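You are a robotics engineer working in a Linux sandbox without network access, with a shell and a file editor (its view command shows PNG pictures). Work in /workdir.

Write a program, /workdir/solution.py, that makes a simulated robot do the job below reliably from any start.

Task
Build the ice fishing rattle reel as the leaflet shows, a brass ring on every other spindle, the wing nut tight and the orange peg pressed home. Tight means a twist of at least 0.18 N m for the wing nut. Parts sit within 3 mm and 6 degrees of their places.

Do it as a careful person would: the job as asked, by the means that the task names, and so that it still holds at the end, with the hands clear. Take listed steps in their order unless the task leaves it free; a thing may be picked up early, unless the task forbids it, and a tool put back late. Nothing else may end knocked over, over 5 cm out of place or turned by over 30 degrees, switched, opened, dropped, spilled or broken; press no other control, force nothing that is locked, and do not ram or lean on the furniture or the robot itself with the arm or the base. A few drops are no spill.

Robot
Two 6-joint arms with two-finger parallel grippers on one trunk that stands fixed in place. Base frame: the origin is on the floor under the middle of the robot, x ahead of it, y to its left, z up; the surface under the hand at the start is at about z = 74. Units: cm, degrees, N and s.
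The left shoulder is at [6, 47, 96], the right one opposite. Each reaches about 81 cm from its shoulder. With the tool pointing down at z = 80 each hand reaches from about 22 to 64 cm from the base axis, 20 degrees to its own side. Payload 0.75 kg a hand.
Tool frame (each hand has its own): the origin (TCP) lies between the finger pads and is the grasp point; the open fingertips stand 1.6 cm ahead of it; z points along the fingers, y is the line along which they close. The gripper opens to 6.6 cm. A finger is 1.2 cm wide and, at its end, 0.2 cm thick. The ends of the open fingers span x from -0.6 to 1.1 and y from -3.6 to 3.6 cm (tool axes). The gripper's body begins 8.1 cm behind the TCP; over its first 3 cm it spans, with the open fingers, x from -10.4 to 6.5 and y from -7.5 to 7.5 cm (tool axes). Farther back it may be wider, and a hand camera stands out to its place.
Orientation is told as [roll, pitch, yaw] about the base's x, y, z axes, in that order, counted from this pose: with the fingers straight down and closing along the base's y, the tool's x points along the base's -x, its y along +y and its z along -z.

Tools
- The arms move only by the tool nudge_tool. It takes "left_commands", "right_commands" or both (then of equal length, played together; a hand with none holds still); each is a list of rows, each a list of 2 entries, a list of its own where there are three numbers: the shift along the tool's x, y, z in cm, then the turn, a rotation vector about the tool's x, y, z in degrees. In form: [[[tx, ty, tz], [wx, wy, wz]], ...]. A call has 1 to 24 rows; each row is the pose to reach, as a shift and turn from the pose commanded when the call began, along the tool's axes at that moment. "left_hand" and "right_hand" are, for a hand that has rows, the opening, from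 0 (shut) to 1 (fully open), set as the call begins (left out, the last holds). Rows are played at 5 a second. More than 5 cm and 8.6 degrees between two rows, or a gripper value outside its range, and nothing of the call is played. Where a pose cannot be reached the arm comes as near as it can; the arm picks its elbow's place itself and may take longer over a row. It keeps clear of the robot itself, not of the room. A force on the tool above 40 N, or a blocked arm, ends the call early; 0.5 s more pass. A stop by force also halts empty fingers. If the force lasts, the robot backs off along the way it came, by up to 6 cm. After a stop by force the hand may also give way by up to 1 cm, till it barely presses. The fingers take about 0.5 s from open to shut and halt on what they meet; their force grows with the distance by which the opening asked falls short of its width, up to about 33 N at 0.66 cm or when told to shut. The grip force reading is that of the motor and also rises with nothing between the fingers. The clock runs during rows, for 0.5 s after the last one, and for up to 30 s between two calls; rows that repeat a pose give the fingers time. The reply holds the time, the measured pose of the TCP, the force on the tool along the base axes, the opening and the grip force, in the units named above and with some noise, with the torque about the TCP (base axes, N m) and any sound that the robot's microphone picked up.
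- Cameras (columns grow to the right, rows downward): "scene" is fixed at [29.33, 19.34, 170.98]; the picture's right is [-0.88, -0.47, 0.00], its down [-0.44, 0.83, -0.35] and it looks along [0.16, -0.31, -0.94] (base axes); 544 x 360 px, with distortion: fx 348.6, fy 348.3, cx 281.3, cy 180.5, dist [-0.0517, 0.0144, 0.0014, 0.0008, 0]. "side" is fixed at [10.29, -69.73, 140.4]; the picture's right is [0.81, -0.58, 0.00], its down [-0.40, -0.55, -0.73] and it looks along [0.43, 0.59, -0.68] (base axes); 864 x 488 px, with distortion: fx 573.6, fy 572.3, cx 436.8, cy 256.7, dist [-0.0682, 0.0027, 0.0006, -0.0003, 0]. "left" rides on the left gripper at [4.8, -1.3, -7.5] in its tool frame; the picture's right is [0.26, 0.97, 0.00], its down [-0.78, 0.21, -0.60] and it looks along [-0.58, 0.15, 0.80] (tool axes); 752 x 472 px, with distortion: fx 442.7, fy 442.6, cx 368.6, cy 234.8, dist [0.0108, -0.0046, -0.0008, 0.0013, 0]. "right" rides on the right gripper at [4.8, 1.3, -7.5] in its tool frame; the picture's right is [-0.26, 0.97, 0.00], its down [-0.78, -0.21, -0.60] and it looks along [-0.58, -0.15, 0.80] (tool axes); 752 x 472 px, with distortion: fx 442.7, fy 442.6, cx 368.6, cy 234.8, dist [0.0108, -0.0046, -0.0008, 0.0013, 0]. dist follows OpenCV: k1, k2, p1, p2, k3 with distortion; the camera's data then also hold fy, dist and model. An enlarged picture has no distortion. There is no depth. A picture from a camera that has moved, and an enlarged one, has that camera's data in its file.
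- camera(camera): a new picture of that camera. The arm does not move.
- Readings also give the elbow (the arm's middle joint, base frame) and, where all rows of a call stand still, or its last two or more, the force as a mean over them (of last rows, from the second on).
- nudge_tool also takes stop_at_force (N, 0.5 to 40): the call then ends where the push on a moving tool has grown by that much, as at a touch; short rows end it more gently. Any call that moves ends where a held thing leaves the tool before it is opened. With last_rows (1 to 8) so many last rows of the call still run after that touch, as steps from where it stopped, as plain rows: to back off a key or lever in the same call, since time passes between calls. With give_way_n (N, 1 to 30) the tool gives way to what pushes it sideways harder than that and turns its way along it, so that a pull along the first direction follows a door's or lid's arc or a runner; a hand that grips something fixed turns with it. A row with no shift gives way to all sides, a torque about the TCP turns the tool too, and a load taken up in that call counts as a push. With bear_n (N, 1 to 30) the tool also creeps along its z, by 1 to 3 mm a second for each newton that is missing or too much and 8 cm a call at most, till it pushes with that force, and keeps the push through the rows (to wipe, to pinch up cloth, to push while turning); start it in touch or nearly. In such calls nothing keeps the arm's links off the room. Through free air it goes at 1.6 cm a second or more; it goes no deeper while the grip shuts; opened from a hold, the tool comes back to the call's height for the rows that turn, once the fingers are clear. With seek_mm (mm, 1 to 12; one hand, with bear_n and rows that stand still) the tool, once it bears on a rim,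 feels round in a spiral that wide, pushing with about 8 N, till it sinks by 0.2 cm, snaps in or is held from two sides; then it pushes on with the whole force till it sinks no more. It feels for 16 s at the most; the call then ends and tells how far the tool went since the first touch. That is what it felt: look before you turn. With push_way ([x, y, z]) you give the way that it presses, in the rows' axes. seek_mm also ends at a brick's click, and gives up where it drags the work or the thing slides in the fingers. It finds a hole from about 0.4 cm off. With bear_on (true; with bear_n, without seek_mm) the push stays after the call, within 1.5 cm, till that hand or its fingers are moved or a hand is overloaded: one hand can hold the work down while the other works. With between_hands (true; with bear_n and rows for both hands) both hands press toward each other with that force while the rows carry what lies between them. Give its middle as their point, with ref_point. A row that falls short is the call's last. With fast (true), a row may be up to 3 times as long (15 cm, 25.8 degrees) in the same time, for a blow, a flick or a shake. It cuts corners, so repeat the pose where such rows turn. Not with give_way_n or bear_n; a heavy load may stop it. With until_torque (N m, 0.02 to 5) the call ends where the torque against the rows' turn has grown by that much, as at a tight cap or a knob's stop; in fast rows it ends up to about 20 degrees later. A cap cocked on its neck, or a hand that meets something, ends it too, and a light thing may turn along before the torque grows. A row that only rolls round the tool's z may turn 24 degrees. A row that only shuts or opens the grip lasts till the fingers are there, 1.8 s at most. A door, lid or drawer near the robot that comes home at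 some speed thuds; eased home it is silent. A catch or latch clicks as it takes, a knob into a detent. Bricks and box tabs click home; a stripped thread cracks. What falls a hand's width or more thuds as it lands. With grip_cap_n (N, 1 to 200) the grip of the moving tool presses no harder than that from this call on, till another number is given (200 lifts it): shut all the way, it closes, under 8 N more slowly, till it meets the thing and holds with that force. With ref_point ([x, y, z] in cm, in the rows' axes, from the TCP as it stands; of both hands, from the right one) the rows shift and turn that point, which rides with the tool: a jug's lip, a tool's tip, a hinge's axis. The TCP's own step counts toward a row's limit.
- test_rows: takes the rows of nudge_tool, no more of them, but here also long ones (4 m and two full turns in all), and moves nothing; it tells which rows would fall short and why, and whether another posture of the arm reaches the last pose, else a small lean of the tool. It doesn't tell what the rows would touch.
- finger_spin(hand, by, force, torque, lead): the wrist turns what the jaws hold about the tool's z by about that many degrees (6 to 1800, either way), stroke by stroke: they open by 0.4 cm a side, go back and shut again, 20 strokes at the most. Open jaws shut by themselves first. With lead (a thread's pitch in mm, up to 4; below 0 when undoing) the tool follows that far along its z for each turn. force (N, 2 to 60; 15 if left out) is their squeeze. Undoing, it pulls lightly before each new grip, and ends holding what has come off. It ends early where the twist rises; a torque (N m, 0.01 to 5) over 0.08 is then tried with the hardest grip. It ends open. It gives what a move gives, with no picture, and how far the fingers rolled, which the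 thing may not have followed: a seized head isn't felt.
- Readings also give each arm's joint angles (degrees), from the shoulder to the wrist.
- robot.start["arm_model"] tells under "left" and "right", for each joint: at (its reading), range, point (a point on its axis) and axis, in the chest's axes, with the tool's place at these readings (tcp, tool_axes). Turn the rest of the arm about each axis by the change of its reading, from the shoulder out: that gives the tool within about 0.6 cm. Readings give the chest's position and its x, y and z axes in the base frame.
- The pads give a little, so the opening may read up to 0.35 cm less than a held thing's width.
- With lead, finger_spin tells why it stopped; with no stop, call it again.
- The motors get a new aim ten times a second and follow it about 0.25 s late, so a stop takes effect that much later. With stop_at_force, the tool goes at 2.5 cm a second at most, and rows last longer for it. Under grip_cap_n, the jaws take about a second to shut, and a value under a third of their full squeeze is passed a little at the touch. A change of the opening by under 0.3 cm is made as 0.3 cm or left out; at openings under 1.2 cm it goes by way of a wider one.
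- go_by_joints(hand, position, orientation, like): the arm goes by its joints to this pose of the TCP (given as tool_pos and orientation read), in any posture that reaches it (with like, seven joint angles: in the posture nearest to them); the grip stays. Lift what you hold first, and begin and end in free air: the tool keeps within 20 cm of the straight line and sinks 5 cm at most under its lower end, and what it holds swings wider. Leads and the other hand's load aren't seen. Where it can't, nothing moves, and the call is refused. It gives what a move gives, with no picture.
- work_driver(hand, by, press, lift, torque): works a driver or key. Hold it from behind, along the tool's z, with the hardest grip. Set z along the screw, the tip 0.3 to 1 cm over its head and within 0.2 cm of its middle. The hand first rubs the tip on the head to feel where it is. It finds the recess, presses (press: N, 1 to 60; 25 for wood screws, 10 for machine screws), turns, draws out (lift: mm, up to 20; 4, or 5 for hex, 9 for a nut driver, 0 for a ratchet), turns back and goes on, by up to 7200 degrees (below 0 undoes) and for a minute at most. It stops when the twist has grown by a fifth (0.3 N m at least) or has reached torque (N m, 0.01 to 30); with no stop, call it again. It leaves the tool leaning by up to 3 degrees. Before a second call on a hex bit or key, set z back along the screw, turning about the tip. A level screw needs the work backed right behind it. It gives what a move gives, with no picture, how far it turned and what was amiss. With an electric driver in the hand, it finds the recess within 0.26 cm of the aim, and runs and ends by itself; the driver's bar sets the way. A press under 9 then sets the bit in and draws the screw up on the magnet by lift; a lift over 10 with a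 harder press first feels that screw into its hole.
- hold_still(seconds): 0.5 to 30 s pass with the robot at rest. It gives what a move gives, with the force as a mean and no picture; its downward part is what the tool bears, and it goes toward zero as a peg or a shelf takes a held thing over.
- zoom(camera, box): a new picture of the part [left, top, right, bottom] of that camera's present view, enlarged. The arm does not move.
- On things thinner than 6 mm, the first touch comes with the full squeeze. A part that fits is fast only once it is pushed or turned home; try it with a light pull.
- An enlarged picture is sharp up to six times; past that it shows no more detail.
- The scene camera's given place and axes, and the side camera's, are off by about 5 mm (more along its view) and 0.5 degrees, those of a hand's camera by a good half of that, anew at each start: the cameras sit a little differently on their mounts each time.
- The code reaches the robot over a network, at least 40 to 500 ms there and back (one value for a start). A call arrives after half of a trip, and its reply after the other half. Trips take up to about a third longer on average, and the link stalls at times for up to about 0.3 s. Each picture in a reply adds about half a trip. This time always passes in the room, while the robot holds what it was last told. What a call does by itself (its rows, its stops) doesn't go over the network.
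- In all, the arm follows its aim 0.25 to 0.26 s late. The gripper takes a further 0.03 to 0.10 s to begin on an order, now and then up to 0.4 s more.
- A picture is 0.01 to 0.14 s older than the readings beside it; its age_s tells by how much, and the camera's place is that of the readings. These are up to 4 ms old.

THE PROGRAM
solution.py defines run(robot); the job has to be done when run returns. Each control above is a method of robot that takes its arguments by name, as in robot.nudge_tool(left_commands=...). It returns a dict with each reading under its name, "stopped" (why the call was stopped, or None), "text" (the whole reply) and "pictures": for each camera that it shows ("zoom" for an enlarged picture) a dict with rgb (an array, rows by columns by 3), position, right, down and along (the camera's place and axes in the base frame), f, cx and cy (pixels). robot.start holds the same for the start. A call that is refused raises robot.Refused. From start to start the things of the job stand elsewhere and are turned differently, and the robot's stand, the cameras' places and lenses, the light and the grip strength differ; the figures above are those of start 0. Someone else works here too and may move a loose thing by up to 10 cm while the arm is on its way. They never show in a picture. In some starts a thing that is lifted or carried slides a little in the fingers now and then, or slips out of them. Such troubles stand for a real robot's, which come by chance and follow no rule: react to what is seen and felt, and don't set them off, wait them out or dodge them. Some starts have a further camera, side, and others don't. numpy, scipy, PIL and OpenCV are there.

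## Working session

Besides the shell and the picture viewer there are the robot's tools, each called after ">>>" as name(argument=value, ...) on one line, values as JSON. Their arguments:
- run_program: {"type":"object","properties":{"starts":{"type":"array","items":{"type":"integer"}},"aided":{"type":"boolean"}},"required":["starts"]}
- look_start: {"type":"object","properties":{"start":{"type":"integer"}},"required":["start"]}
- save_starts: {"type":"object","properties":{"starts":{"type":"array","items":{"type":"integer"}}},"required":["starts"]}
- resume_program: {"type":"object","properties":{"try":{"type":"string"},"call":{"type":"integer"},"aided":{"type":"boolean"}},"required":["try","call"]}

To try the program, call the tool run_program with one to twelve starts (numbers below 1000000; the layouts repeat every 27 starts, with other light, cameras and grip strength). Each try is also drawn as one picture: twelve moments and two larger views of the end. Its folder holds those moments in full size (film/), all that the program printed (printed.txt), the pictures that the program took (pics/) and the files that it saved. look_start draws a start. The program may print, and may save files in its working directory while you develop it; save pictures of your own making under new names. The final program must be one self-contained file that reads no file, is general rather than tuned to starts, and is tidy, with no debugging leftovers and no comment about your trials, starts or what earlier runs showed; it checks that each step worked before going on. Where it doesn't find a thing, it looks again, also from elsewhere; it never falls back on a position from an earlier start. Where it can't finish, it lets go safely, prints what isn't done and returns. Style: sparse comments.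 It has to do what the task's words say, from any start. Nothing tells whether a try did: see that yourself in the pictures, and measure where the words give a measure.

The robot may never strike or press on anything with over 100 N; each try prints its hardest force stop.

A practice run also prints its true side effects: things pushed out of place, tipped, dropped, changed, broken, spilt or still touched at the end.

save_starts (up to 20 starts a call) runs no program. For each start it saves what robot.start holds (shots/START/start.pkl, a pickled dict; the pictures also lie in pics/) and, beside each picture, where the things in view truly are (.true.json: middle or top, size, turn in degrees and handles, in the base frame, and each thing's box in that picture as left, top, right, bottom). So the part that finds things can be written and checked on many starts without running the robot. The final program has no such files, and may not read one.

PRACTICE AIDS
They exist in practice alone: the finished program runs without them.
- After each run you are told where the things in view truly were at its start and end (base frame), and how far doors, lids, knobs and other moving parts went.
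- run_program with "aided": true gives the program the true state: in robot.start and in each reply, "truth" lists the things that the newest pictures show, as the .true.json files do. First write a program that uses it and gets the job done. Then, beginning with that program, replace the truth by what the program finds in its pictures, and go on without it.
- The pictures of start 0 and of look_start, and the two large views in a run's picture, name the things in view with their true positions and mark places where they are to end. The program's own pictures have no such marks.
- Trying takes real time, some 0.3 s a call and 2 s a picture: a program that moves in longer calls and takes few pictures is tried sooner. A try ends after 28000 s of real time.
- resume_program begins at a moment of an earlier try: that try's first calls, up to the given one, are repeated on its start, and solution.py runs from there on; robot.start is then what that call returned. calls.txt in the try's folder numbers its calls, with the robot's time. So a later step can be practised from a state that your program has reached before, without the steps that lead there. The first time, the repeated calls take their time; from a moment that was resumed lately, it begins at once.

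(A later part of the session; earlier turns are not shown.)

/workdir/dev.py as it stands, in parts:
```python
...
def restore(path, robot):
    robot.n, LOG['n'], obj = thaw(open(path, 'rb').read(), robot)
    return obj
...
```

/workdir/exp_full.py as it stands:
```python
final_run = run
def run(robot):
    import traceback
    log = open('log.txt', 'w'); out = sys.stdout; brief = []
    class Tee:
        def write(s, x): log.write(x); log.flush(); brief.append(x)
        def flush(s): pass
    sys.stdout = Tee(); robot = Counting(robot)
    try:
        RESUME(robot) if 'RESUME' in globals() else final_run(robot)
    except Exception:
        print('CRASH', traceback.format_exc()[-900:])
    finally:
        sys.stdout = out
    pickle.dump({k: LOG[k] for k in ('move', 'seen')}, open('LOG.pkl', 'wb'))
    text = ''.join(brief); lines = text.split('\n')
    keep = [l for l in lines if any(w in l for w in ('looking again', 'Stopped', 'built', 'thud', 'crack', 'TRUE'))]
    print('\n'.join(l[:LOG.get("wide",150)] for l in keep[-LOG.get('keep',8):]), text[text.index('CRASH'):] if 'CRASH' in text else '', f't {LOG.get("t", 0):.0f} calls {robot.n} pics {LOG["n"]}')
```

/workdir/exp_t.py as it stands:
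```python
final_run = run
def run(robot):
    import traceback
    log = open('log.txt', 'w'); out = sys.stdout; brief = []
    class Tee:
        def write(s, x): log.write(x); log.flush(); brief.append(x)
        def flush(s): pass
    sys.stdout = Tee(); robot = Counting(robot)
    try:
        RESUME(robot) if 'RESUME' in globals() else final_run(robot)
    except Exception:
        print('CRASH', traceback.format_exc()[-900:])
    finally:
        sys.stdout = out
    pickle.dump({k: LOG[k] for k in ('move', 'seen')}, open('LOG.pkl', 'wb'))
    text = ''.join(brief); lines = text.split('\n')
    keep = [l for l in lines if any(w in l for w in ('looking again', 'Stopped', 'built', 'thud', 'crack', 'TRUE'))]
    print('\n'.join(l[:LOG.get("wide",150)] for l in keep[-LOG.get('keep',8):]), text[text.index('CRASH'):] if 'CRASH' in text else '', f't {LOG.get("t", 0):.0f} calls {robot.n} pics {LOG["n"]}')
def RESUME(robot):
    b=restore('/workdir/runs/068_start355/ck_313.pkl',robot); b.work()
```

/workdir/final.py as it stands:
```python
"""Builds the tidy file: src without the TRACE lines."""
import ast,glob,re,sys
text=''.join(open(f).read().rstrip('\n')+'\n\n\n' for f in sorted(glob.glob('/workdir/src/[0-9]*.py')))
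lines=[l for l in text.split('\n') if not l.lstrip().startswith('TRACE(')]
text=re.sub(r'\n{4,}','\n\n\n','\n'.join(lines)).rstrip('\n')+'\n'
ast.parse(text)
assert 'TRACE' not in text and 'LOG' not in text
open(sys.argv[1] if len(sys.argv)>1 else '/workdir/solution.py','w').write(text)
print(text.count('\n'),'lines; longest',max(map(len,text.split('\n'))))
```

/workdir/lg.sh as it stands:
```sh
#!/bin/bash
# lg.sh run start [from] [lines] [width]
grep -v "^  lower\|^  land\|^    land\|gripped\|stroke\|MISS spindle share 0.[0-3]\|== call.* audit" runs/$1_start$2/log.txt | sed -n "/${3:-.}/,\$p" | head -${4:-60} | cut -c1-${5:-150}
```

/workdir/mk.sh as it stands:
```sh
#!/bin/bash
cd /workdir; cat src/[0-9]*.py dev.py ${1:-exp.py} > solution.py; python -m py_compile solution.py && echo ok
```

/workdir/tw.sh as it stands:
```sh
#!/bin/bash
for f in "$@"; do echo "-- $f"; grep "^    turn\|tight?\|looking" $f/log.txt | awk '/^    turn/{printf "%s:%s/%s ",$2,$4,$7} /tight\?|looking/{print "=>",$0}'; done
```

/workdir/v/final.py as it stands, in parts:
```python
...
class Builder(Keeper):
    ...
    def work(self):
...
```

```bash
cd /workdir; cat exp_full.py > exp_t.py; cat >> exp_t.py <<'E'
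def RESUME(robot):
    b=restore('/workdir/runs/070_start365/ck_252.pkl',robot); b.work()
E
./mk.sh exp_t.py
```

```text
ok
```

>>> resume_program(try="070_start365", call=252)

```text
start 365: the program ran to its end; ended at 950 s after 207 calls; force stops 0; side effects: none; picture: runs/071_start365/film.png
truly, at the start (base frame, cm): reel arm middle [50.3, 0.1, 80.5], turned 97.0 degrees; nylon spacer middle [32.6, 3.2, 74.6], turned -14.0 degrees; reel disc middle [30.6, 35.5, 75.2], turned 16.0 degrees; reel disc middle [51.9, 39.6, 75.2], turned 113.0 degrees; hub sleeve middle [27.1, 22.7, 75.6], turned 20.0 degrees; cage spindle middle [45.1, -17.9, 78.5], turned -91.0 degrees; cage spindle middle [49.5, -17.9, 78.5], turned -91.0 degrees; cage spindle middle [45.0, -21.9, 78.5], turned -91.0 degrees; cage spindle middle [49.4, -21.9, 78.5], turned -91.0 degrees; cage spindle middle [45.0, -25.9, 78.5], turned -91.0 degrees; cage spindle middle [49.4, -25.9, 78.5], turned -91.0 degrees; rattle ring middle [58.1, -16.5, 74.6], turned -55.0 degrees; rattle ring middle [29.2, -29.7, 74.6], turned -53.0 degrees; rattle ring middle [28.1, -8.4, 74.6], turned 58.0 degrees; drag washer middle [23.9, -14.5, 76.2], turned -69.0 degrees; steel collar middle [25.6, -18.7, 76.2], turned -69.0 degrees
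truly, at the end (base frame, cm): reel arm middle [44.5, -7.3, 80.5], turned -22.0 degrees; nylon spacer middle [39.1, -5.0, 76.6], turned -6.0 degrees; reel disc middle [39.1, -5.0, 78.4], turned 84.0 degrees; reel disc middle [39.1, -5.0, 84.0], turned 24.0 degrees; hub sleeve middle [39.1, -5.0, 81.2], turned 83.0 degrees; cage spindle middle [35.6, -2.4, 80.5], turned -126.0 degrees; cage spindle middle [35.1, -6.8, 80.5], turned -67.0 degrees; cage spindle middle [39.6, -0.6, 80.5], turned -39.0 degrees; cage spindle middle [38.6, -9.3, 80.5], turned -65.0 degrees; cage spindle middle [43.1, -3.2, 80.5], turned -100.0 degrees; cage spindle middle [42.7, -7.6, 80.5], turned -18.0 degrees; rattle ring middle [39.6, -0.6, 78.8], turned -1.0 degrees; rattle ring middle [35.1, -6.6, 78.8], turned -135.0 degrees; rattle ring middle [42.7, -7.6, 78.8], turned 7.0 degrees; drag washer middle [39.1, -5.0, 85.4], turned -99.0 degrees; steel collar middle [39.1, -5.0, 85.8], turned -145.0 degrees
the disc slipped out of the fingers; looking again  t 950 calls 459 pics 79
```

```bash
cd /workdir; ./lg.sh 071 365 "MOUNT disc" 22 140 | grep -v "MISS"; ./tw.sh runs/071_start365 runs/070_start3{57,63,64,66,67,68,69,70,71,72,73} | grep -o "^--.*\|=>.*" | cut -c1-70 | paste -s -d' ' | sed 's/-- runs/\n/g; s/=> *tight? twist//g'
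```

```text
MOUNT disc (52,39) l tilt 20 w 3.0+1.4 hc 0.0 drop 0 cost 0.6
  doubt disc 0.125 [np.False_, np.False_, np.False_, np.False_, np.False_, np.False_, np.False_, np.False_]
  doubt far 0.112
  enter disc 0 0.04
the disc slipped out of the fingers; looking again
== call 265 t 576 pic 54 survey
STOCK lost: ['disc'] located []
  [56] seen reel arm share 0.59 odd 0.2 [-0.01  0.03  0.  ] [ 0.06 -0.01  0.02]

/071_start365 => the disc slipped out of the fingers; looking again  0.27 cage 1 nut 61 force 11  0.37 cage 1 nut 47 force 11 
/070_start357  0.34 cage 1 nut 61 force 11  0.36 cage 0 nut 57 force 11 
/070_start363 => the disc slipped out of the fingers; looking again  0.31 cage 1 nut -5 force 11  0.37 cage 0 nut -9 force 11 
/070_start364 => the fingers did not close on the spacer; looking again  0.26 cage 1 nut 109 force 11  0.36 cage 0 nut 96 force 11 
/070_start366  0.31 cage 1 nut 115 force 11  0.36 cage 0 nut 105 force 11 
/070_start367  0.30 cage 2 nut 37 force 11  0.38 cage 0 nut 33 force 11 
/070_start368 => the fingers did not close on the ring; looking again  0.26 cage 1 nut -23 force 11  0.39 cage 0 nut -33 force 11 
/070_start369 => the reel arm is not where it was put; looking again => the fingers did not close on the wing nut; looking again  0.31 cage 2 nut 92 force 11  0.38 cage 2 nut 85 force 11 
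/070_start370  0.26 cage 1 nut 11 force 11  0.38 cage 1 nut -6 force 11 
/070_start371 => the sleeve is not where it was; looking again => the ring slipped out of the fingers; looking again  0.32 cage 1 nut -16 force 11  0.40 cage 0 nut -27 force 11 
/070_start372  0.26 cage 1 nut 153 force 11  0.36 cage 0 nut 143 force 11 
/070_start373  0.29 cage 1 nut 59 force 11  0.40 cage 0 nut 47 force 11
```

```bash
cd /workdir; for s in 364 368 369; do echo "-- $s"; grep -B7 "looking again" runs/070_start$s/log.txt | cut -c1-150; done; echo "-- 354"; grep -B7 "looking again" runs/068_start354/log.txt | cut -c1-150
```

```text
-- 364
  reel in hand: lift 4.0 lean 0.1 [39.23 -8.94 77.74] -138
  reel in hand: lift 4.0 lean 0.1 [39.23 -8.94 77.74] -138
== call 38 t 115 pic 10 audit
== call 38 t 115 pic 10 mount spacer
MOUNT spacer (38,1) l tilt 35 w 2.2+1.4 hc 0.2 drop 1 cost 1.4
  land [-0.01 -0.05 -0.09]
  gripped spacer 0.0 [0.01 0.05 0.09]
the fingers did not close on the spacer; looking again
-- 368
  enter ring 0 -0.08
  lower 3.00 [-0.12 -0.19 -0.24]
  seated ring [0.02 0.01 0.1 ] 0.3
== call 196 t 431 pic 43 mount ring
MOUNT ring (45,-16) r tilt 10 w 2.3+1.4 hc 0.0 drop 1 cost 1.1
  land [-0.09  0.01 -0.09]
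  gripped ring 0.0 [ 0.09 -0.01  0.09]
the fingers did not close on the ring; looking again
-- 369
  reel lifted: lean 1.4 True
  reel in hand: lift 5.2 lean 5.7 [30.16  5.68 78.96] -32
  reel in hand: lift 5.2 lean 0.3 [30.49  6.06 78.73] -23
  [11] MISS reel arm share 0.57 odd 14.8
  [11] MISS reel arm share 0.37 odd 14.1
  [12] MISS reel arm share 0.36 odd 13.1
  [12] MISS reel arm share 0.23 odd 6.4
the reel arm is not where it was put; looking again
--
  stroke 2 180 1.53 z 87.18 False
  nut at [-0.   -0.   12.77] base [33.24  3.85]
    land [0.   0.02 0.07]
  stroke 3 178 1.46 z 87.31 False
    land [ 0.12 -0.1  -0.06]
  stroke 4 179 1.5 z 86.95 False
    land [0.14 0.24 0.02]
the fingers did not close on the wing nut; looking again
-- 354
  reel lifted: lean 2.3 True
  reel in hand: lift 4.0 lean 0.4 [31.15  8.02 77.58] -104
  reel in hand: lift 4.0 lean 0.4 [31.15  8.02 77.58] -104
  [10] MISS reel arm share 0.00 odd 0.0
  [10] MISS reel arm share 0.08 odd 6.0
  [11] MISS reel arm share 0.17 odd 8.7
  [11] MISS reel arm share 0.16 odd 7.1
the reel arm is not where it was put; looking again
```

```bash
cd /workdir; rm -rf src_ctx12; cp -r src src_ctx12; python final.py; python lint.py solution.py; python -m py_compile solution.py; grep -n "open(\|pickle\|TRACE\|LOG\|truth" solution.py; grep -n "#" solution.py | grep -v -- "-----"; tail -16 solution.py
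```

```text
2488 lines; longest 120
unused global run
unused local hides 232 {'eye'}
unused local edges 235 {'eye'}
unused local hides 1802 {'eye'}
[]
339:# grip: how high above the part's foot the fingertips take it; period: the turn after which it looks the same;
340:# lies: the ways in which it can rest on the bench, the steadiest first
1214:# Hold: the tool's pose in a part's frame, the part's width there, how much wider the fingers open, and how much deeper
1215:# they aim so as to be sure to touch what a thin part lies on.
1216:# Target: the goal's frame, how the part lies in it, the turn after which the goal is the same, the height at which
1217:# the part meets its seat, and the heights from which it may be let go.
1955:TIGHT, FIRM = .18, .35  # N m: the twist that is asked for, and the reading that is aimed at
1957:# The leaflet's steps; the seats are on the reel arm or on its first disc, the cage.
            tail = apply(self.base.at(), [11, 0, 2])
            if not self.inspect(self.nearest_arm(tail), tail, 28, [self.base], turn, 0)[0]:
                raise Trouble('the reel has turned', self.base)


def run(robot):
    builder = Builder(robot)
    try:
        builder.build()
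        print('The rattle reel is built.')
    except Exception as trouble:
        print(f'Stopped: {trouble}. Not done: ' + ', '.join(builder.undone()) + '.')
            builder.let_go()
            builder.use(None)
```

>>> run_program(starts=[374,375,376,377,378,379,380,381,382,383,384,385])

```text
start 374: the program ran to its end; ended at 1163 s after 457 calls; force stops 0; side effects: none; picture: runs/072_start374/film.png
truly, at the start (base frame, cm): reel arm middle [46.5, -1.4, 80.5], turned 178.0 degrees; nylon spacer middle [38.2, 8.2, 74.6], turned 40.0 degrees; reel disc middle [38.2, 22.7, 75.2], turned 43.0 degrees; reel disc middle [52.7, 40.0, 75.2], turned -174.0 degrees; hub sleeve middle [39.1, 40.9, 75.6], turned -152.0 degrees; cage spindle middle [45.7, -12.0, 78.5], turned -93.0 degrees; cage spindle middle [50.1, -12.2, 78.5], turned -93.0 degrees; cage spindle middle [45.5, -16.0, 78.5], turned -93.0 degrees; cage spindle middle [49.9, -16.2, 78.5], turned -93.0 degrees; cage spindle middle [45.3, -20.0, 78.5], turned -93.0 degrees; cage spindle middle [49.7, -20.2, 78.5], turned -93.0 degrees; rattle ring middle [37.3, -18.8, 74.6], turned 83.0 degrees; rattle ring middle [55.4, -14.2, 74.6], turned -18.0 degrees; rattle ring middle [46.4, -28.1, 74.6], turned 54.0 degrees; drag washer middle [30.7, -2.7, 76.2], turned -104.0 degrees; steel collar middle [29.7, -7.1, 76.2], turned -104.0 degrees
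truly, at the end (base frame, cm): reel arm middle [40.1, 0.4, 80.5], turned -81.0 degrees; nylon spacer middle [39.1, 6.1, 76.6], turned 33.0 degrees; reel disc middle [39.1, 6.2, 78.4], turned 56.0 degrees; reel disc middle [39.1, 6.2, 84.0], turned 115.0 degrees; cage spindle middle [34.7, 6.6, 80.5], turned -61.0 degrees; cage spindle middle [36.6, 2.6, 80.5], turned -77.0 degrees; cage spindle middle [37.3, 10.2, 80.5], turned -66.0 degrees; cage spindle middle [41.0, 2.2, 80.5], turned -65.0 degrees; cage spindle middle [41.6, 9.8, 80.5], turned -22.0 degrees; cage spindle middle [43.5, 5.8, 80.5], turned 11.0 degrees; rattle ring middle [34.8, 6.5, 78.8], turned 125.0 degrees; rattle ring middle [41.0, 2.3, 78.8], turned 54.0 degrees; rattle ring middle [41.6, 9.7, 78.8], turned 140.0 degrees; drag washer middle [39.1, 6.2, 85.4], turned -143.0 degrees; steel collar middle [39.1, 6.2, 85.8], turned -133.0 degrees; wing nut middle [39.2, 6.1, 87.1], turned 137.0 degrees
The rattle reel is built.

start 375: the program ran to its end; ended at 933 s after 442 calls; force stops 0; side effects: none; picture: runs/072_start375/film.png
truly, at the start (base frame, cm): reel arm middle [47.4, 7.2, 80.5], turned 180.0 degrees; nylon spacer middle [28.6, 28.6, 74.6], turned 98.0 degrees; reel disc middle [49.7, 44.8, 75.2], turned -80.0 degrees; reel disc middle [53.7, 28.1, 75.2], turned -173.0 degrees; hub sleeve middle [41.2, 17.1, 75.6], turned -129.0 degrees; cage spindle middle [53.5, -7.6, 78.5], turned -123.0 degrees; cage spindle middle [57.2, -10.0, 78.5], turned -123.0 degrees; cage spindle middle [51.3, -10.9, 78.5], turned -123.0 degrees; cage spindle middle [55.0, -13.3, 78.5], turned -123.0 degrees; cage spindle middle [49.1, -14.3, 78.5], turned -123.0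 degrees; cage spindle middle [52.8, -16.7, 78.5], turned -123.0 degrees; rattle ring middle [43.4, -14.7, 74.6], turned -1.0 degrees; rattle ring middle [47.6, -23.4, 74.6], turned 12.0 degrees; rattle ring middle [24.8, 3.9, 74.6], turned -69.0 degrees; drag washer middle [37.7, -2.8, 76.2], turned -102.0 degrees; steel collar middle [36.8, -7.3, 76.2], turned -102.0 degrees
truly, at the end (base frame, cm): reel arm middle [32.5, 12.9, 80.5], turned 119.0 degrees; nylon spacer middle [35.3, 7.8, 76.6], turned 117.0 degrees; reel disc middle [35.2, 7.8, 84.0], turned -137.0 degrees; reel disc middle [35.3, 7.8, 78.4], turned 163.0 degrees; hub sleeve middle [35.3, 7.7, 81.2], turned -151.0 degrees; cage spindle middle [36.2, 3.5, 80.5], turned -105.0 degrees; cage spindle middle [32.0, 4.8, 80.5], turned -106.0 degrees; cage spindle middle [39.4, 6.4, 80.5], turned -73.0 degrees; cage spindle middle [31.0, 9.1, 80.5], turned -106.0 degrees; cage spindle middle [38.4, 10.7, 80.5], turned -77.0 degrees; cage spindle middle [34.2, 12.0, 80.5], turned -72.0 degrees; rattle ring middle [39.3, 6.4, 78.8], turned 87.0 degrees; rattle ring middle [31.9, 4.7, 78.8], turned 55.0 degrees; rattle ring middle [34.2, 11.9, 78.8], turned -73.0 degrees; drag washer middle [35.2, 7.8, 85.4], turned -143.0 degrees; steel collar middle [35.2, 7.8, 85.8], turned -123.0 degrees
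The rattle reel is built.

start 376: the program ran to its end; ended at 957 s after 442 calls; force stops 0; side effects: none; picture: runs/072_start376/film.png
truly, at the start (base frame, cm): reel arm middle [40.1, -1.2, 80.5], turned 89.0 degrees; nylon spacer middle [32.6, 13.0, 74.6], turned 7.0 degrees; reel disc middle [34.5, 26.2, 75.2], turned -108.0 degrees; reel disc middle [59.0, 29.6, 75.2], turned -174.0 degrees; hub sleeve middle [25.3, -5.3, 75.6], turned 24.0 degrees; cage spindle middle [42.0, -24.5, 78.5], turned -94.0 degrees; cage spindle middle [46.4, -24.8, 78.5], turned -94.0 degrees; cage spindle middle [41.7, -28.5, 78.5], turned -94.0 degrees; cage spindle middle [46.1, -28.8, 78.5], turned -94.0 degrees; cage spindle middle [41.4, -32.4, 78.5], turned -94.0 degrees; cage spindle middle [45.7, -32.8, 78.5], turned -94.0 degrees; rattle ring middle [51.4, -6.3, 74.6], turned 43.0 degrees; rattle ring middle [52.5, -24.1, 74.6], turned -144.0 degrees; rattle ring middle [38.6, -38.2, 74.6], turned 111.0 degrees; drag washer middle [35.2, -17.3, 76.2], turned -90.0 degrees; steel collar middle [35.2, -21.8, 76.2], turned -90.0 degrees
truly, at the end (base frame, cm): reel arm middle [38.2, -2.2, 80.5], turned 102.0 degrees; nylon spacer middle [39.4, -7.9, 76.6], turned -70.0 degrees; reel disc middle [39.4, -7.9, 78.4], turned -46.0 degrees; reel disc middle [39.4, -7.9, 84.0], turned 134.0 degrees; hub sleeve middle [39.4, -7.9, 81.2], turned 93.0 degrees; cage spindle middle [42.4, -11.1, 80.5], turned -33.0 degrees; cage spindle middle [38.1, -12.2, 80.5], turned -79.0 degrees; cage spindle middle [43.6, -6.9, 80.5], turned -103.0 degrees; cage spindle middle [35.1, -9.0, 80.5], turned -80.0 degrees; cage spindle middle [40.6,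 -3.7, 80.5], turned -36.0 degrees; cage spindle middle [36.3, -4.8, 80.5], turned -103.0 degrees; rattle ring middle [42.3, -11.1, 78.8], turned 39.0 degrees; rattle ring middle [40.5, -3.7, 78.8], turned -95.0 degrees; rattle ring middle [35.2, -9.0, 78.8], turned -160.0 degrees; drag washer middle [39.4, -7.9, 85.4], turned -141.0 degrees; steel collar middle [39.4, -7.9, 85.8], turned -141.0 degrees
the wing nut slipped out of the fingers; looking again
The rattle reel is built.

start 377: the program ran to its end; ended at 4589 s after 1262 calls; force stops 0; side effects: none; picture: runs/072_start377/film.png
truly, at the start (base frame, cm): reel arm middle [54.4, 11.0, 80.5], turned -90.0 degrees; nylon spacer middle [54.9, -4.7, 74.6], turned 106.0 degrees; reel disc middle [46.7, 35.0, 75.2], turned 178.0 degrees; reel disc middle [63.6, 35.8, 75.2], turned 102.0 degrees; hub sleeve middle [39.3, -5.7, 75.6], turned 109.0 degrees; cage spindle middle [55.9, -11.8, 78.5], turned -77.0 degrees; cage spindle middle [60.2, -10.7, 78.5], turned -77.0 degrees; cage spindle middle [56.8, -15.6, 78.5], turned -77.0 degrees; cage spindle middle [61.1, -14.6, 78.5], turned -77.0 degrees; cage spindle middle [57.8, -19.5, 78.5], turned -77.0 degrees; cage spindle middle [62.1, -18.5, 78.5], turned -77.0 degrees; rattle ring middle [47.1, -26.5, 74.6], turned 33.0 degrees; rattle ring middle [41.8, 8.6, 74.6], turned -127.0 degrees; rattle ring middle [43.3, 1.0, 74.6], turned 94.0 degrees; drag washer middle [48.6, -5.4, 76.2], turned -98.0 degrees; steel collar middle [47.9, -9.8, 76.2], turned -98.0 degrees
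truly, at the end (base frame, cm): reel arm middle [42.9, 8.3, 81.5], turned 1.0 degrees; nylon spacer middle [54.9, -4.7, 74.6], turned 106.0 degrees; reel disc middle [46.7, 35.0, 75.2], turned 178.0 degrees; reel disc middle [63.6, 35.8, 75.2], turned 102.0 degrees; hub sleeve middle [39.3, -5.7, 75.6], turned 109.0 degrees; cage spindle middle [55.9, -11.8, 78.5], turned -77.0 degrees; cage spindle middle [60.2, -10.7, 78.5], turned -77.0 degrees; cage spindle middle [56.8, -15.6, 78.5], turned -77.0 degrees; cage spindle middle [61.1, -14.6, 78.5], turned -77.0 degrees; cage spindle middle [57.8, -19.5, 78.5], turned -77.0 degrees; cage spindle middle [62.1, -18.5, 78.5], turned -77.0 degrees; rattle ring middle [47.1, -26.5, 74.6], turned 33.0 degrees; rattle ring middle [41.8, 8.6, 74.6], turned -127.0 degrees; rattle ring middle [43.3, 1.0, 74.6], turned 94.0 degrees; drag washer middle [48.6, -5.4, 76.2], turned -98.0 degrees; steel collar middle [47.9, -9.8, 76.2], turned -98.0 degrees
there is no way to put the spacer on; looking again
no spacer is to be seen; looking again
no spacer is to be seen; looking again
there is no way to put the spacer on; looking again
there is no way to put the spacer on; looking again
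no spacer is to be seen; looking again
there is no way to put the spacer on; looking again
there is no way to put the spacer on; looking again
Stopped: too many attempts have failed. Not done: spacer (1 to fit), disc (2 to fit), sleeve (1 to fit), spindle (6 to fit), ring (3 to fit), washer (1 to fit), collar (1 to fit), wing nut (1 to fit), peg (1 to fit), tightening the wing nut, pressing the peg home.

start 378: the program ran to its end; ended at 1013 s after 447 calls; force stops 0; side effects: none; picture: runs/072_start378/film.png
truly, at the start (base frame, cm): reel arm middle [47.4, -9.6, 80.5], turned -82.0 degrees; nylon spacer middle [42.9, 7.4, 74.6], turned 10.0 degrees; reel disc middle [46.1, 21.3, 75.2], turned -91.0 degrees; reel disc middle [61.9, 16.7, 75.2], turned 3.0 degrees; hub sleeve middle [33.1, 9.2, 75.6], turned -179.0 degrees; cage spindle middle [55.8, -26.4, 78.5], turned -95.0 degrees; cage spindle middle [60.2, -26.8, 78.5], turned -95.0 degrees; cage spindle middle [55.4, -30.4, 78.5], turned -95.0 degrees; cage spindle middle [59.8, -30.8, 78.5], turned -95.0 degrees; cage spindle middle [55.1, -34.4, 78.5], turned -95.0 degrees; cage spindle middle [59.5, -34.8, 78.5], turned -95.0 degrees; rattle ring middle [59.5, -18.3, 74.6], turned 106.0 degrees; rattle ring middle [65.8, -13.3, 74.6], turned -169.0 degrees; rattle ring middle [64.9, -23.7, 74.6], turned 8.0 degrees; drag washer middle [36.2, -14.8, 76.2], turned -91.0 degrees; steel collar middle [36.2, -19.3, 76.2], turned -91.0 degrees
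truly, at the end (base frame, cm): reel arm middle [36.2, 1.7, 80.5], turned -42.0 degrees; nylon spacer middle [31.8, 5.5, 76.6], turned -13.0 degrees; reel disc middle [31.8, 5.5, 78.4], turned -136.0 degrees; reel disc middle [31.8, 5.5, 84.0], turned -17.0 degrees; hub sleeve middle [31.9, 5.6, 81.2], turned -161.0 degrees; cage spindle middle [36.0, 4.3, 80.5], turned -4.0 degrees; cage spindle middle [28.6, 2.5, 80.5], turned -60.0 degrees; cage spindle middle [30.8, 9.8, 80.5], turned -46.0 degrees; cage spindle middle [32.8, 1.2, 80.5], turned -60.0 degrees; cage spindle middle [35.0, 8.5, 80.5], turned -103.0 degrees; cage spindle middle [27.6, 6.8, 80.5], turned -49.0 degrees; rattle ring middle [36.1, 4.3, 78.8], turned 177.0 degrees; rattle ring middle [28.6, 2.4, 78.8], turned -108.0 degrees; rattle ring middle [30.7, 9.8, 78.8], turned 95.0 degrees; drag washer middle [31.8, 5.5, 85.4], turned -119.0 degrees; steel collar middle [31.8, 5.5, 85.8], turned -155.0 degrees
the sleeve is not where it was; looking again
The rattle reel is built.

start 379: the program ran to its end; ended at 1788 s after 720 calls; force stops 0; side effects: rr drag on the floor; picture: runs/072_start379/film.png
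truly, at the start (base frame, cm): reel arm middle [37.4, 7.7, 80.5], turned -89.0 degrees; nylon spacer middle [51.0, 4.9, 74.6], turned -113.0 degrees; reel disc middle [31.4, 37.6, 75.2], turned -91.0 degrees; reel disc middle [58.1, 31.9, 75.2], turned -109.0 degrees; hub sleeve middle [25.1, 25.3, 75.6], turned -19.0 degrees; cage spindle middle [33.7, -10.5, 78.5], turned -83.0 degrees; cage spindle middle [38.1, -10.0, 78.5], turned -83.0 degrees; cage spindle middle [34.2, -14.5, 78.5], turned -83.0 degrees; cage spindle middle [38.6, -13.9, 78.5], turned -83.0 degrees; cage spindle middle [34.7, -18.5, 78.5], turned -83.0 degrees; cage spindle middle [39.1, -17.9, 78.5], turned -83.0 degrees; rattle ring middle [50.8, -31.6, 74.6], turned -158.0 degrees; rattle ring middle [24.4, 13.5, 74.6], turned -116.0 degrees; rattle ring middle [54.8, -4.5, 74.6], turned 34.0 degrees; drag washer middle [26.3, -10.7, 76.2], turned -91.0 degrees; steel collar middle [26.3, -15.2, 76.2], turned -91.0 degrees
truly, at the end (base frame, cm): reel arm middle [35.3, 3.1, 80.5], turned -18.0 degrees; nylon spacer middle [29.8, 4.9, 76.6], turned 166.0 degrees; reel disc middle [29.7, 4.9, 78.4], turned -101.0 degrees; reel disc middle [29.7, 4.9, 84.0], turned -160.0 degrees; hub sleeve middle [29.7, 4.9, 81.2], turned 47.0 degrees; cage spindle middle [33.0, 2.0, 80.5], turned -39.0 degrees; cage spindle middle [28.9, 0.5, 80.5], turned -103.0 degrees; cage spindle middle [33.9, 6.4, 80.5], turned -144.0 degrees; cage spindle middle [25.6, 3.4, 80.5], turned -57.0 degrees; cage spindle middle [30.5, 9.2, 80.5], turned -10.0 degrees; cage spindle middle [26.4, 7.7, 80.5], turned -117.0 degrees; rattle ring middle [25.5, 3.4, 78.8], turned -106.0 degrees; rattle ring middle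 [30.4, 9.2, 78.8], turned -111.0 degrees; rattle ring middle [33.0, 2.0, 78.8], turned 115.0 degrees; drag washer middle [81.3, 83.3, 0.2], turned 117.0 degrees; steel collar middle [41.7, 21.7, 74.2], turned 78.0 degrees
the fingers did not close on the disc; looking again
the washer is not held as it was; looking again
no washer is to be seen; looking again
the fingers did not close on the washer; looking again
the collar is not down on its seat; looking again
the fingers did not close on the collar; looking again
the collar is not down on its seat; looking again
the fallen collar cannot be reached; looking again
the fingers did not close on the collar; looking again
the fingers did not close on the collar; looking again
the fingers did not close on the collar; looking again
the collar is not down on its seat; looking again
the collar is not down on its seat; looking again
the collar is not down on its seat; looking again
Stopped: too many attempts have failed. Not done: collar (1 to fit), wing nut (1 to fit), peg (1 to fit), tightening the wing nut, pressing the peg home.

start 380: the program ran to its end; ended at 943 s after 430 calls; force stops 0; side effects: none; picture: runs/072_start380/film.png
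truly, at the start (base frame, cm): reel arm middle [51.6, 0.0, 80.5], turned 133.0 degrees; nylon spacer middle [27.4, -4.0, 74.6], turned 52.0 degrees; reel disc middle [38.5, 28.0, 75.2], turned -166.0 degrees; reel disc middle [58.1, 23.8, 75.2], turned 53.0 degrees; hub sleeve middle [26.2, 5.7, 75.6], turned -154.0 degrees; cage spindle middle [45.5, -21.8, 78.5], turned -77.0 degrees; cage spindle middle [49.7, -20.8, 78.5], turned -77.0 degrees; cage spindle middle [46.4, -25.7, 78.5], turned -77.0 degrees; cage spindle middle [50.7, -24.7, 78.5], turned -77.0 degrees; cage spindle middle [47.3, -29.6, 78.5], turned -77.0 degrees; cage spindle middle [51.6, -28.6, 78.5], turned -77.0 degrees; rattle ring middle [26.5, -21.9, 74.6], turned -177.0 degrees; rattle ring middle [63.9, -15.3, 74.6], turned 134.0 degrees; rattle ring middle [32.6, 2.8, 74.6], turned 68.0 degrees; drag washer middle [35.0, -19.7, 76.2], turned -83.0 degrees; steel collar middle [35.6, -24.2, 76.2], turned -83.0 degrees
truly, at the end (base frame, cm): reel arm middle [40.2, -1.5, 80.5], turned 99.0 degrees; nylon spacer middle [41.2, -7.2, 76.6], turned 121.0 degrees; reel disc middle [41.2, -7.3, 78.4], turned 99.0 degrees; reel disc middle [41.2, -7.3, 84.0], turned -21.0 degrees; hub sleeve middle [41.2, -7.3, 81.2], turned 111.0 degrees; cage spindle middle [45.3, -8.8, 80.5], turned 3.0 degrees; cage spindle middle [37.8, -10.0, 80.5], turned -74.0 degrees; cage spindle middle [40.5, -2.9, 80.5], turned -20.0 degrees; cage spindle middle [41.9, -11.6, 80.5], turned -73.0 degrees; cage spindle middle [44.6, -4.5, 80.5], turned -71.0 degrees; cage spindle middle [37.1, -5.7, 80.5], turned -57.0 degrees; rattle ring middle [37.2, -5.6, 78.8], turned -62.0 degrees; rattle ring middle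 [42.0, -11.6, 78.8], turned -154.0 degrees; rattle ring middle [44.6, -4.6, 78.8], turned 110.0 degrees; drag washer middle [41.2, -7.2, 85.4], turned -150.0 degrees; steel collar middle [41.2, -7.2, 85.8], turned -156.0 degrees
The rattle reel is built.

start 381: the program ran to its end; ended at 1118 s after 457 calls; force stops 0; side effects: none; picture: runs/072_start381/film.png
truly, at the start (base frame, cm): reel arm middle [34.4, 7.4, 80.5], turned -88.0 degrees; nylon spacer middle [55.2, 4.8, 74.6], turned -142.0 degrees; reel disc middle [27.7, 38.8, 75.2], turned 9.0 degrees; reel disc middle [47.7, 36.6, 75.2], turned -122.0 degrees; hub sleeve middle [25.6, 26.4, 75.6], turned 149.0 degrees; cage spindle middle [48.2, -9.4, 78.5], turned -97.0 degrees; cage spindle middle [52.6, -9.9, 78.5], turned -97.0 degrees; cage spindle middle [47.7, -13.4, 78.5], turned -97.0 degrees; cage spindle middle [52.1, -13.9, 78.5], turned -97.0 degrees; cage spindle middle [47.3, -17.4, 78.5], turned -97.0 degrees; cage spindle middle [51.7, -17.9, 78.5], turned -97.0 degrees; rattle ring middle [41.1, -9.2, 74.6], turned -51.0 degrees; rattle ring middle [31.7, -34.2, 74.6], turned 173.0 degrees; rattle ring middle [46.0, 9.4, 74.6], turned -170.0 degrees; drag washer middle [25.9, -12.8, 76.2], turned -100.0 degrees; steel collar middle [25.1, -17.3, 76.2], turned -100.0 degrees
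truly, at the end (base frame, cm): reel arm middle [29.8, 3.2, 80.5], turned -100.0 degrees; nylon spacer middle [30.8, 8.9, 76.6], turned 132.0 degrees; reel disc middle [30.8, 8.9, 78.4], turned -26.0 degrees; reel disc middle [30.8, 8.9, 84.0], turned -147.0 degrees; hub sleeve middle [30.8, 8.9, 81.2], turned 93.0 degrees; cage spindle middle [34.7, 7.0, 80.5], turned -39.0 degrees; cage spindle middle [31.1, 4.6, 80.5], turned -66.0 degrees; cage spindle middle [34.5, 11.4, 80.5], turned -68.0 degrees; cage spindle middle [27.1, 6.5, 80.5], turned -70.0 degrees; cage spindle middle [30.5, 13.4, 80.5], turned -4.0 degrees; cage spindle middle [26.9, 10.9, 80.5], turned -51.0 degrees; rattle ring middle [34.6, 6.9, 78.8], turned 30.0 degrees; rattle ring middle [27.0, 6.5, 78.8], turned -79.0 degrees; rattle ring middle [30.4, 13.3, 78.8], turned 177.0 degrees; drag washer middle [30.8, 8.9, 85.4], turned -128.0 degrees; steel collar middle [30.8, 9.0, 85.8], turned 127.0 degrees
the reel arm is not where it was; looking again
The rattle reel is built.

start 382: the program ran to its end; ended at 1028 s after 463 calls; force stops 0; side effects: none; picture: runs/072_start382/film.png
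truly, at the start (base frame, cm): reel arm middle [53.5, 14.4, 80.5], turned -123.0 degrees; nylon spacer middle [28.4, 12.2, 74.6], turned 10.0 degrees; reel disc middle [38.7, 37.8, 75.2], turned -109.0 degrees; reel disc middle [54.7, 38.6, 75.2], turned -173.0 degrees; hub sleeve middle [39.5, 17.6, 75.6], turned 170.0 degrees; cage spindle middle [50.7, -7.6, 78.5], turned -90.0 degrees; cage spindle middle [55.1, -7.7, 78.5], turned -90.0 degrees; cage spindle middle [50.6, -11.6, 78.5], turned -90.0 degrees; cage spindle middle [55.0, -11.7, 78.5], turned -90.0 degrees; cage spindle middle [50.6, -15.6, 78.5], turned -90.0 degrees; cage spindle middle [55.0, -15.7, 78.5], turned -90.0 degrees; rattle ring middle [31.9, 3.0, 74.6], turned -41.0 degrees; rattle ring middle [37.5, 1.0, 74.6], turned -112.0 degrees; rattle ring middle [37.9, -11.0, 74.6], turned 40.0 degrees; drag washer middle [29.7, -5.0, 76.2], turned -109.0 degrees; steel collar middle [28.3, -9.2, 76.2], turned -109.0 degrees
truly, at the end (base frame, cm): reel arm middle [40.1, 3.7, 80.5], turned -103.0 degrees; nylon spacer middle [41.5, 9.4, 76.6], turned -33.0 degrees; reel disc middle [41.5, 9.4, 78.4], turned -84.0 degrees; reel disc middle [41.4, 9.4, 84.0], turned 156.0 degrees; hub sleeve middle [41.4, 9.3, 81.2], turned 179.0 degrees; cage spindle middle [45.0, 11.9, 80.5], turned 171.0 degrees; cage spindle middle [37.8, 6.8, 80.5], turned -78.0 degrees; cage spindle middle [37.4, 11.2, 80.5], turned -24.0 degrees; cage spindle middle [41.9, 5.0, 80.5], turned -58.0 degrees; cage spindle middle [45.4, 7.5, 80.5], turned -30.0 degrees; cage spindle middle [41.0, 13.7, 80.5], turned -81.0 degrees; rattle ring middle [41.9, 5.0, 78.8], turned -39.0 degrees; rattle ring middle [37.5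, 11.1, 78.8], turned -13.0 degrees; rattle ring middle [45.0, 11.8, 78.8], turned -12.0 degrees; drag washer middle [41.4, 9.4, 85.3], turned -17.0 degrees; steel collar middle [41.4, 9.4, 85.8], turned -45.0 degrees
The rattle reel is built.

start 383: the program ran to its end; ended at 1048 s after 487 calls; force stops 0; side effects: none; picture: runs/072_start383/film.png
truly, at the start (base frame, cm): reel arm middle [49.7, 9.8, 80.5], turned -43.0 degrees; nylon spacer middle [36.7, 35.1, 74.6], turned 117.0 degrees; reel disc middle [49.0, 32.4, 75.2], turned 88.0 degrees; reel disc middle [63.0, 38.0, 75.2], turned -2.0 degrees; hub sleeve middle [65.8, 23.2, 75.6], turned -168.0 degrees; cage spindle middle [56.2, -8.8, 78.5], turned -99.0 degrees; cage spindle middle [60.5, -9.5, 78.5], turned -99.0 degrees; cage spindle middle [55.5, -12.8, 78.5], turned -99.0 degrees; cage spindle middle [59.9, -13.5, 78.5], turned -99.0 degrees; cage spindle middle [54.9, -16.7, 78.5], turned -99.0 degrees; cage spindle middle [59.2, -17.4, 78.5], turned -99.0 degrees; rattle ring middle [66.9, -15.4, 74.6], turned -94.0 degrees; rattle ring middle [30.7, -4.8, 74.6], turned 166.0 degrees; rattle ring middle [47.1, -7.9, 74.6], turned 6.0 degrees; drag washer middle [39.0, -9.0, 76.2], turned -102.0 degrees; steel collar middle [38.1, -13.4, 76.2], turned -102.0 degrees
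truly, at the end (base frame, cm): reel arm middle [35.2, 3.5, 80.5], turned -45.0 degrees; nylon spacer middle [31.2, 7.7, 76.6], turned -118.0 degrees; reel disc middle [31.1, 7.7, 78.4], turned 58.0 degrees; reel disc middle [31.1, 7.7, 84.0], turned -63.0 degrees; hub sleeve middle [31.1, 7.7, 81.2], turned 100.0 degrees; cage spindle middle [26.7, 7.8, 80.5], turned -64.0 degrees; cage spindle middle [28.8, 3.9, 80.5], turned -28.0 degrees; cage spindle middle [29.1, 11.5, 80.5], turned -51.0 degrees; cage spindle middle [33.1, 3.7, 80.5], turned -68.0 degrees; cage spindle middle [33.5, 11.3, 80.5], turned -92.0 degrees; cage spindle middle [35.5, 7.5, 80.5], turned -37.0 degrees; rattle ring middle [35.6, 7.6, 78.8], turned -46.0 degrees; rattle ring middle [29.0, 11.6, 78.8], turned 134.0 degrees; rattle ring middle [28.8, 3.9, 78.8], turned 0.0 degrees; drag washer middle [31.2, 7.7, 85.4], turned -108.0 degrees; steel collar middle [31.2, 7.7, 85.8], turned -153.0 degrees
the spacer slipped out of the fingers; looking again
the disc slipped out of the fingers; looking again
the ring is not where it was; looking again
The rattle reel is built.

start 384: the program ran to its end; ended at 1918 s after 689 calls; force stops 0; side effects: none; picture: runs/072_start384/film.png
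truly, at the start (base frame, cm): reel arm middle [36.6, 3.5, 80.5], turned -94.0 degrees; nylon spacer middle [49.2, 1.9, 74.6], turned -76.0 degrees; reel disc middle [31.2, 26.0, 75.2], turned -142.0 degrees; reel disc middle [48.1, 23.6, 75.2], turned 92.0 degrees; hub sleeve middle [24.9, 3.6, 75.6], turned -100.0 degrees; cage spindle middle [37.4, -19.8, 78.5], turned -114.0 degrees; cage spindle middle [41.5, -21.6, 78.5], turned -114.0 degrees; cage spindle middle [35.8, -23.4, 78.5], turned -114.0 degrees; cage spindle middle [39.8, -25.2, 78.5], turned -114.0 degrees; cage spindle middle [34.2, -27.1, 78.5], turned -114.0 degrees; cage spindle middle [38.2, -28.9, 78.5], turned -114.0 degrees; rattle ring middle [51.6, 11.0, 74.6], turned -90.0 degrees; rattle ring middle [51.0, -4.2, 74.6], turned 2.0 degrees; rattle ring middle [52.7, -22.1, 74.6], turned 128.0 degrees; drag washer middle [22.9, -14.4, 76.2], turned -65.0 degrees; steel collar middle [24.8, -18.5, 76.2], turned -65.0 degrees
truly, at the end (base frame, cm): reel arm middle [43.5, -11.6, 80.5], turned -47.0 degrees; nylon spacer middle [39.5, -7.2, 76.6], turned -63.0 degrees; reel disc middle [39.5, -7.2, 78.4], turned -44.0 degrees; reel disc middle [39.5, -7.2, 84.0], turned 136.0 degrees; hub sleeve middle [39.5, -7.2, 81.2], turned 49.0 degrees; cage spindle middle [38.5, -11.5, 80.5], turned -78.0 degrees; cage spindle middle [42.7, -10.3, 80.5], turned -76.0 degrees; cage spindle middle [35.3, -8.4, 80.5], turned -86.0 degrees; cage spindle middle [43.7, -6.0, 80.5], turned -73.0 degrees; cage spindle middle [40.6, -3.0, 80.5], turned -103.0 degrees; cage spindle middle [36.3, -4.2, 80.5], turned -102.0 degrees; rattle ring middle [36.3, -4.1, 78.8], turned -88.0 degrees; rattle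 ring middle [43.7, -6.0, 78.8], turned 77.0 degrees; rattle ring middle [38.6, -11.5, 78.8], turned 172.0 degrees; drag washer middle [39.5, -7.2, 85.4], turned -90.0 degrees; steel collar middle [39.5, -7.2, 85.8], turned -79.0 degrees
the disc slipped out of the fingers; looking again
the fallen wing nut cannot be reached; looking again
there is no way to put the wing nut on; looking again
the reel arm does not hang level; looking again
there is no way to put the wing nut on; looking again
the reel arm does not hang level; looking again
there is no way to put the wing nut on; looking again
The rattle reel is built.

start 385: the program ran to its end; ended at 1090 s after 486 calls; force stops 0; side effects: none; picture: runs/072_start385/film.png
truly, at the start (base frame, cm): reel arm middle [47.4, 13.6, 80.5], turned -65.0 degrees; nylon spacer middle [22.5, 9.4, 74.6], turned -77.0 degrees; reel disc middle [27.8, 33.8, 75.2], turned 14.0 degrees; reel disc middle [48.2, 42.6, 75.2], turned -10.0 degrees; hub sleeve middle [32.7, -7.3, 75.6], turned 103.0 degrees; cage spindle middle [36.2, -14.6, 78.5], turned -89.0 degrees; cage spindle middle [40.6, -14.5, 78.5], turned -89.0 degrees; cage spindle middle [36.3, -18.6, 78.5], turned -89.0 degrees; cage spindle middle [40.7, -18.5, 78.5], turned -89.0 degrees; cage spindle middle [36.3, -22.6, 78.5], turned -89.0 degrees; cage spindle middle [40.7, -22.5, 78.5], turned -89.0 degrees; rattle ring middle [25.2, 19.4, 74.6], turned -157.0 degrees; rattle ring middle [47.1, -11.3, 74.6], turned 27.0 degrees; rattle ring middle [28.3, -1.7, 74.6], turned 72.0 degrees; drag washer middle [25.8, -8.7, 76.2], turned -89.0 degrees; steel collar middle [25.8, -13.2, 76.2], turned -89.0 degrees
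truly, at the end (base frame, cm): reel arm middle [38.4, 1.1, 80.5], turned -60.0 degrees; nylon spacer middle [35.5, 6.1, 76.6], turned 23.0 degrees; reel disc middle [35.5, 6.1, 78.4], turned 75.0 degrees; reel disc middle [35.5, 6.1, 84.0], turned -45.0 degrees; hub sleeve middle [35.4, 6.1, 81.2], turned 118.0 degrees; cage spindle middle [38.6, 3.0, 80.5], turned -29.0 degrees; cage spindle middle [34.4, 1.9, 80.5], turned -75.0 degrees; cage spindle middle [39.8, 7.3, 80.5], turned 31.0 degrees; cage spindle middle [31.3, 5.0, 80.5], turned -58.0 degrees; cage spindle middle [36.6, 10.3, 80.5], turned -4.0 degrees; cage spindle middle [32.4, 9.3, 80.5], turned -47.0 degrees; rattle ring middle [38.6, 3.1, 78.8], turned -138.0 degrees; rattle ring middle [31.3, 5.0, 78.8], turned 46.0 degrees; rattle ring middle [36.6, 10.3, 78.8], turned -77.0 degrees; drag washer middle [35.5, 6.1, 85.4], turned -118.0 degrees; steel collar middle [35.5, 6.1, 85.8], turned 178.0 degrees
the ring slipped out of the fingers; looking again
The rattle reel is built.
```

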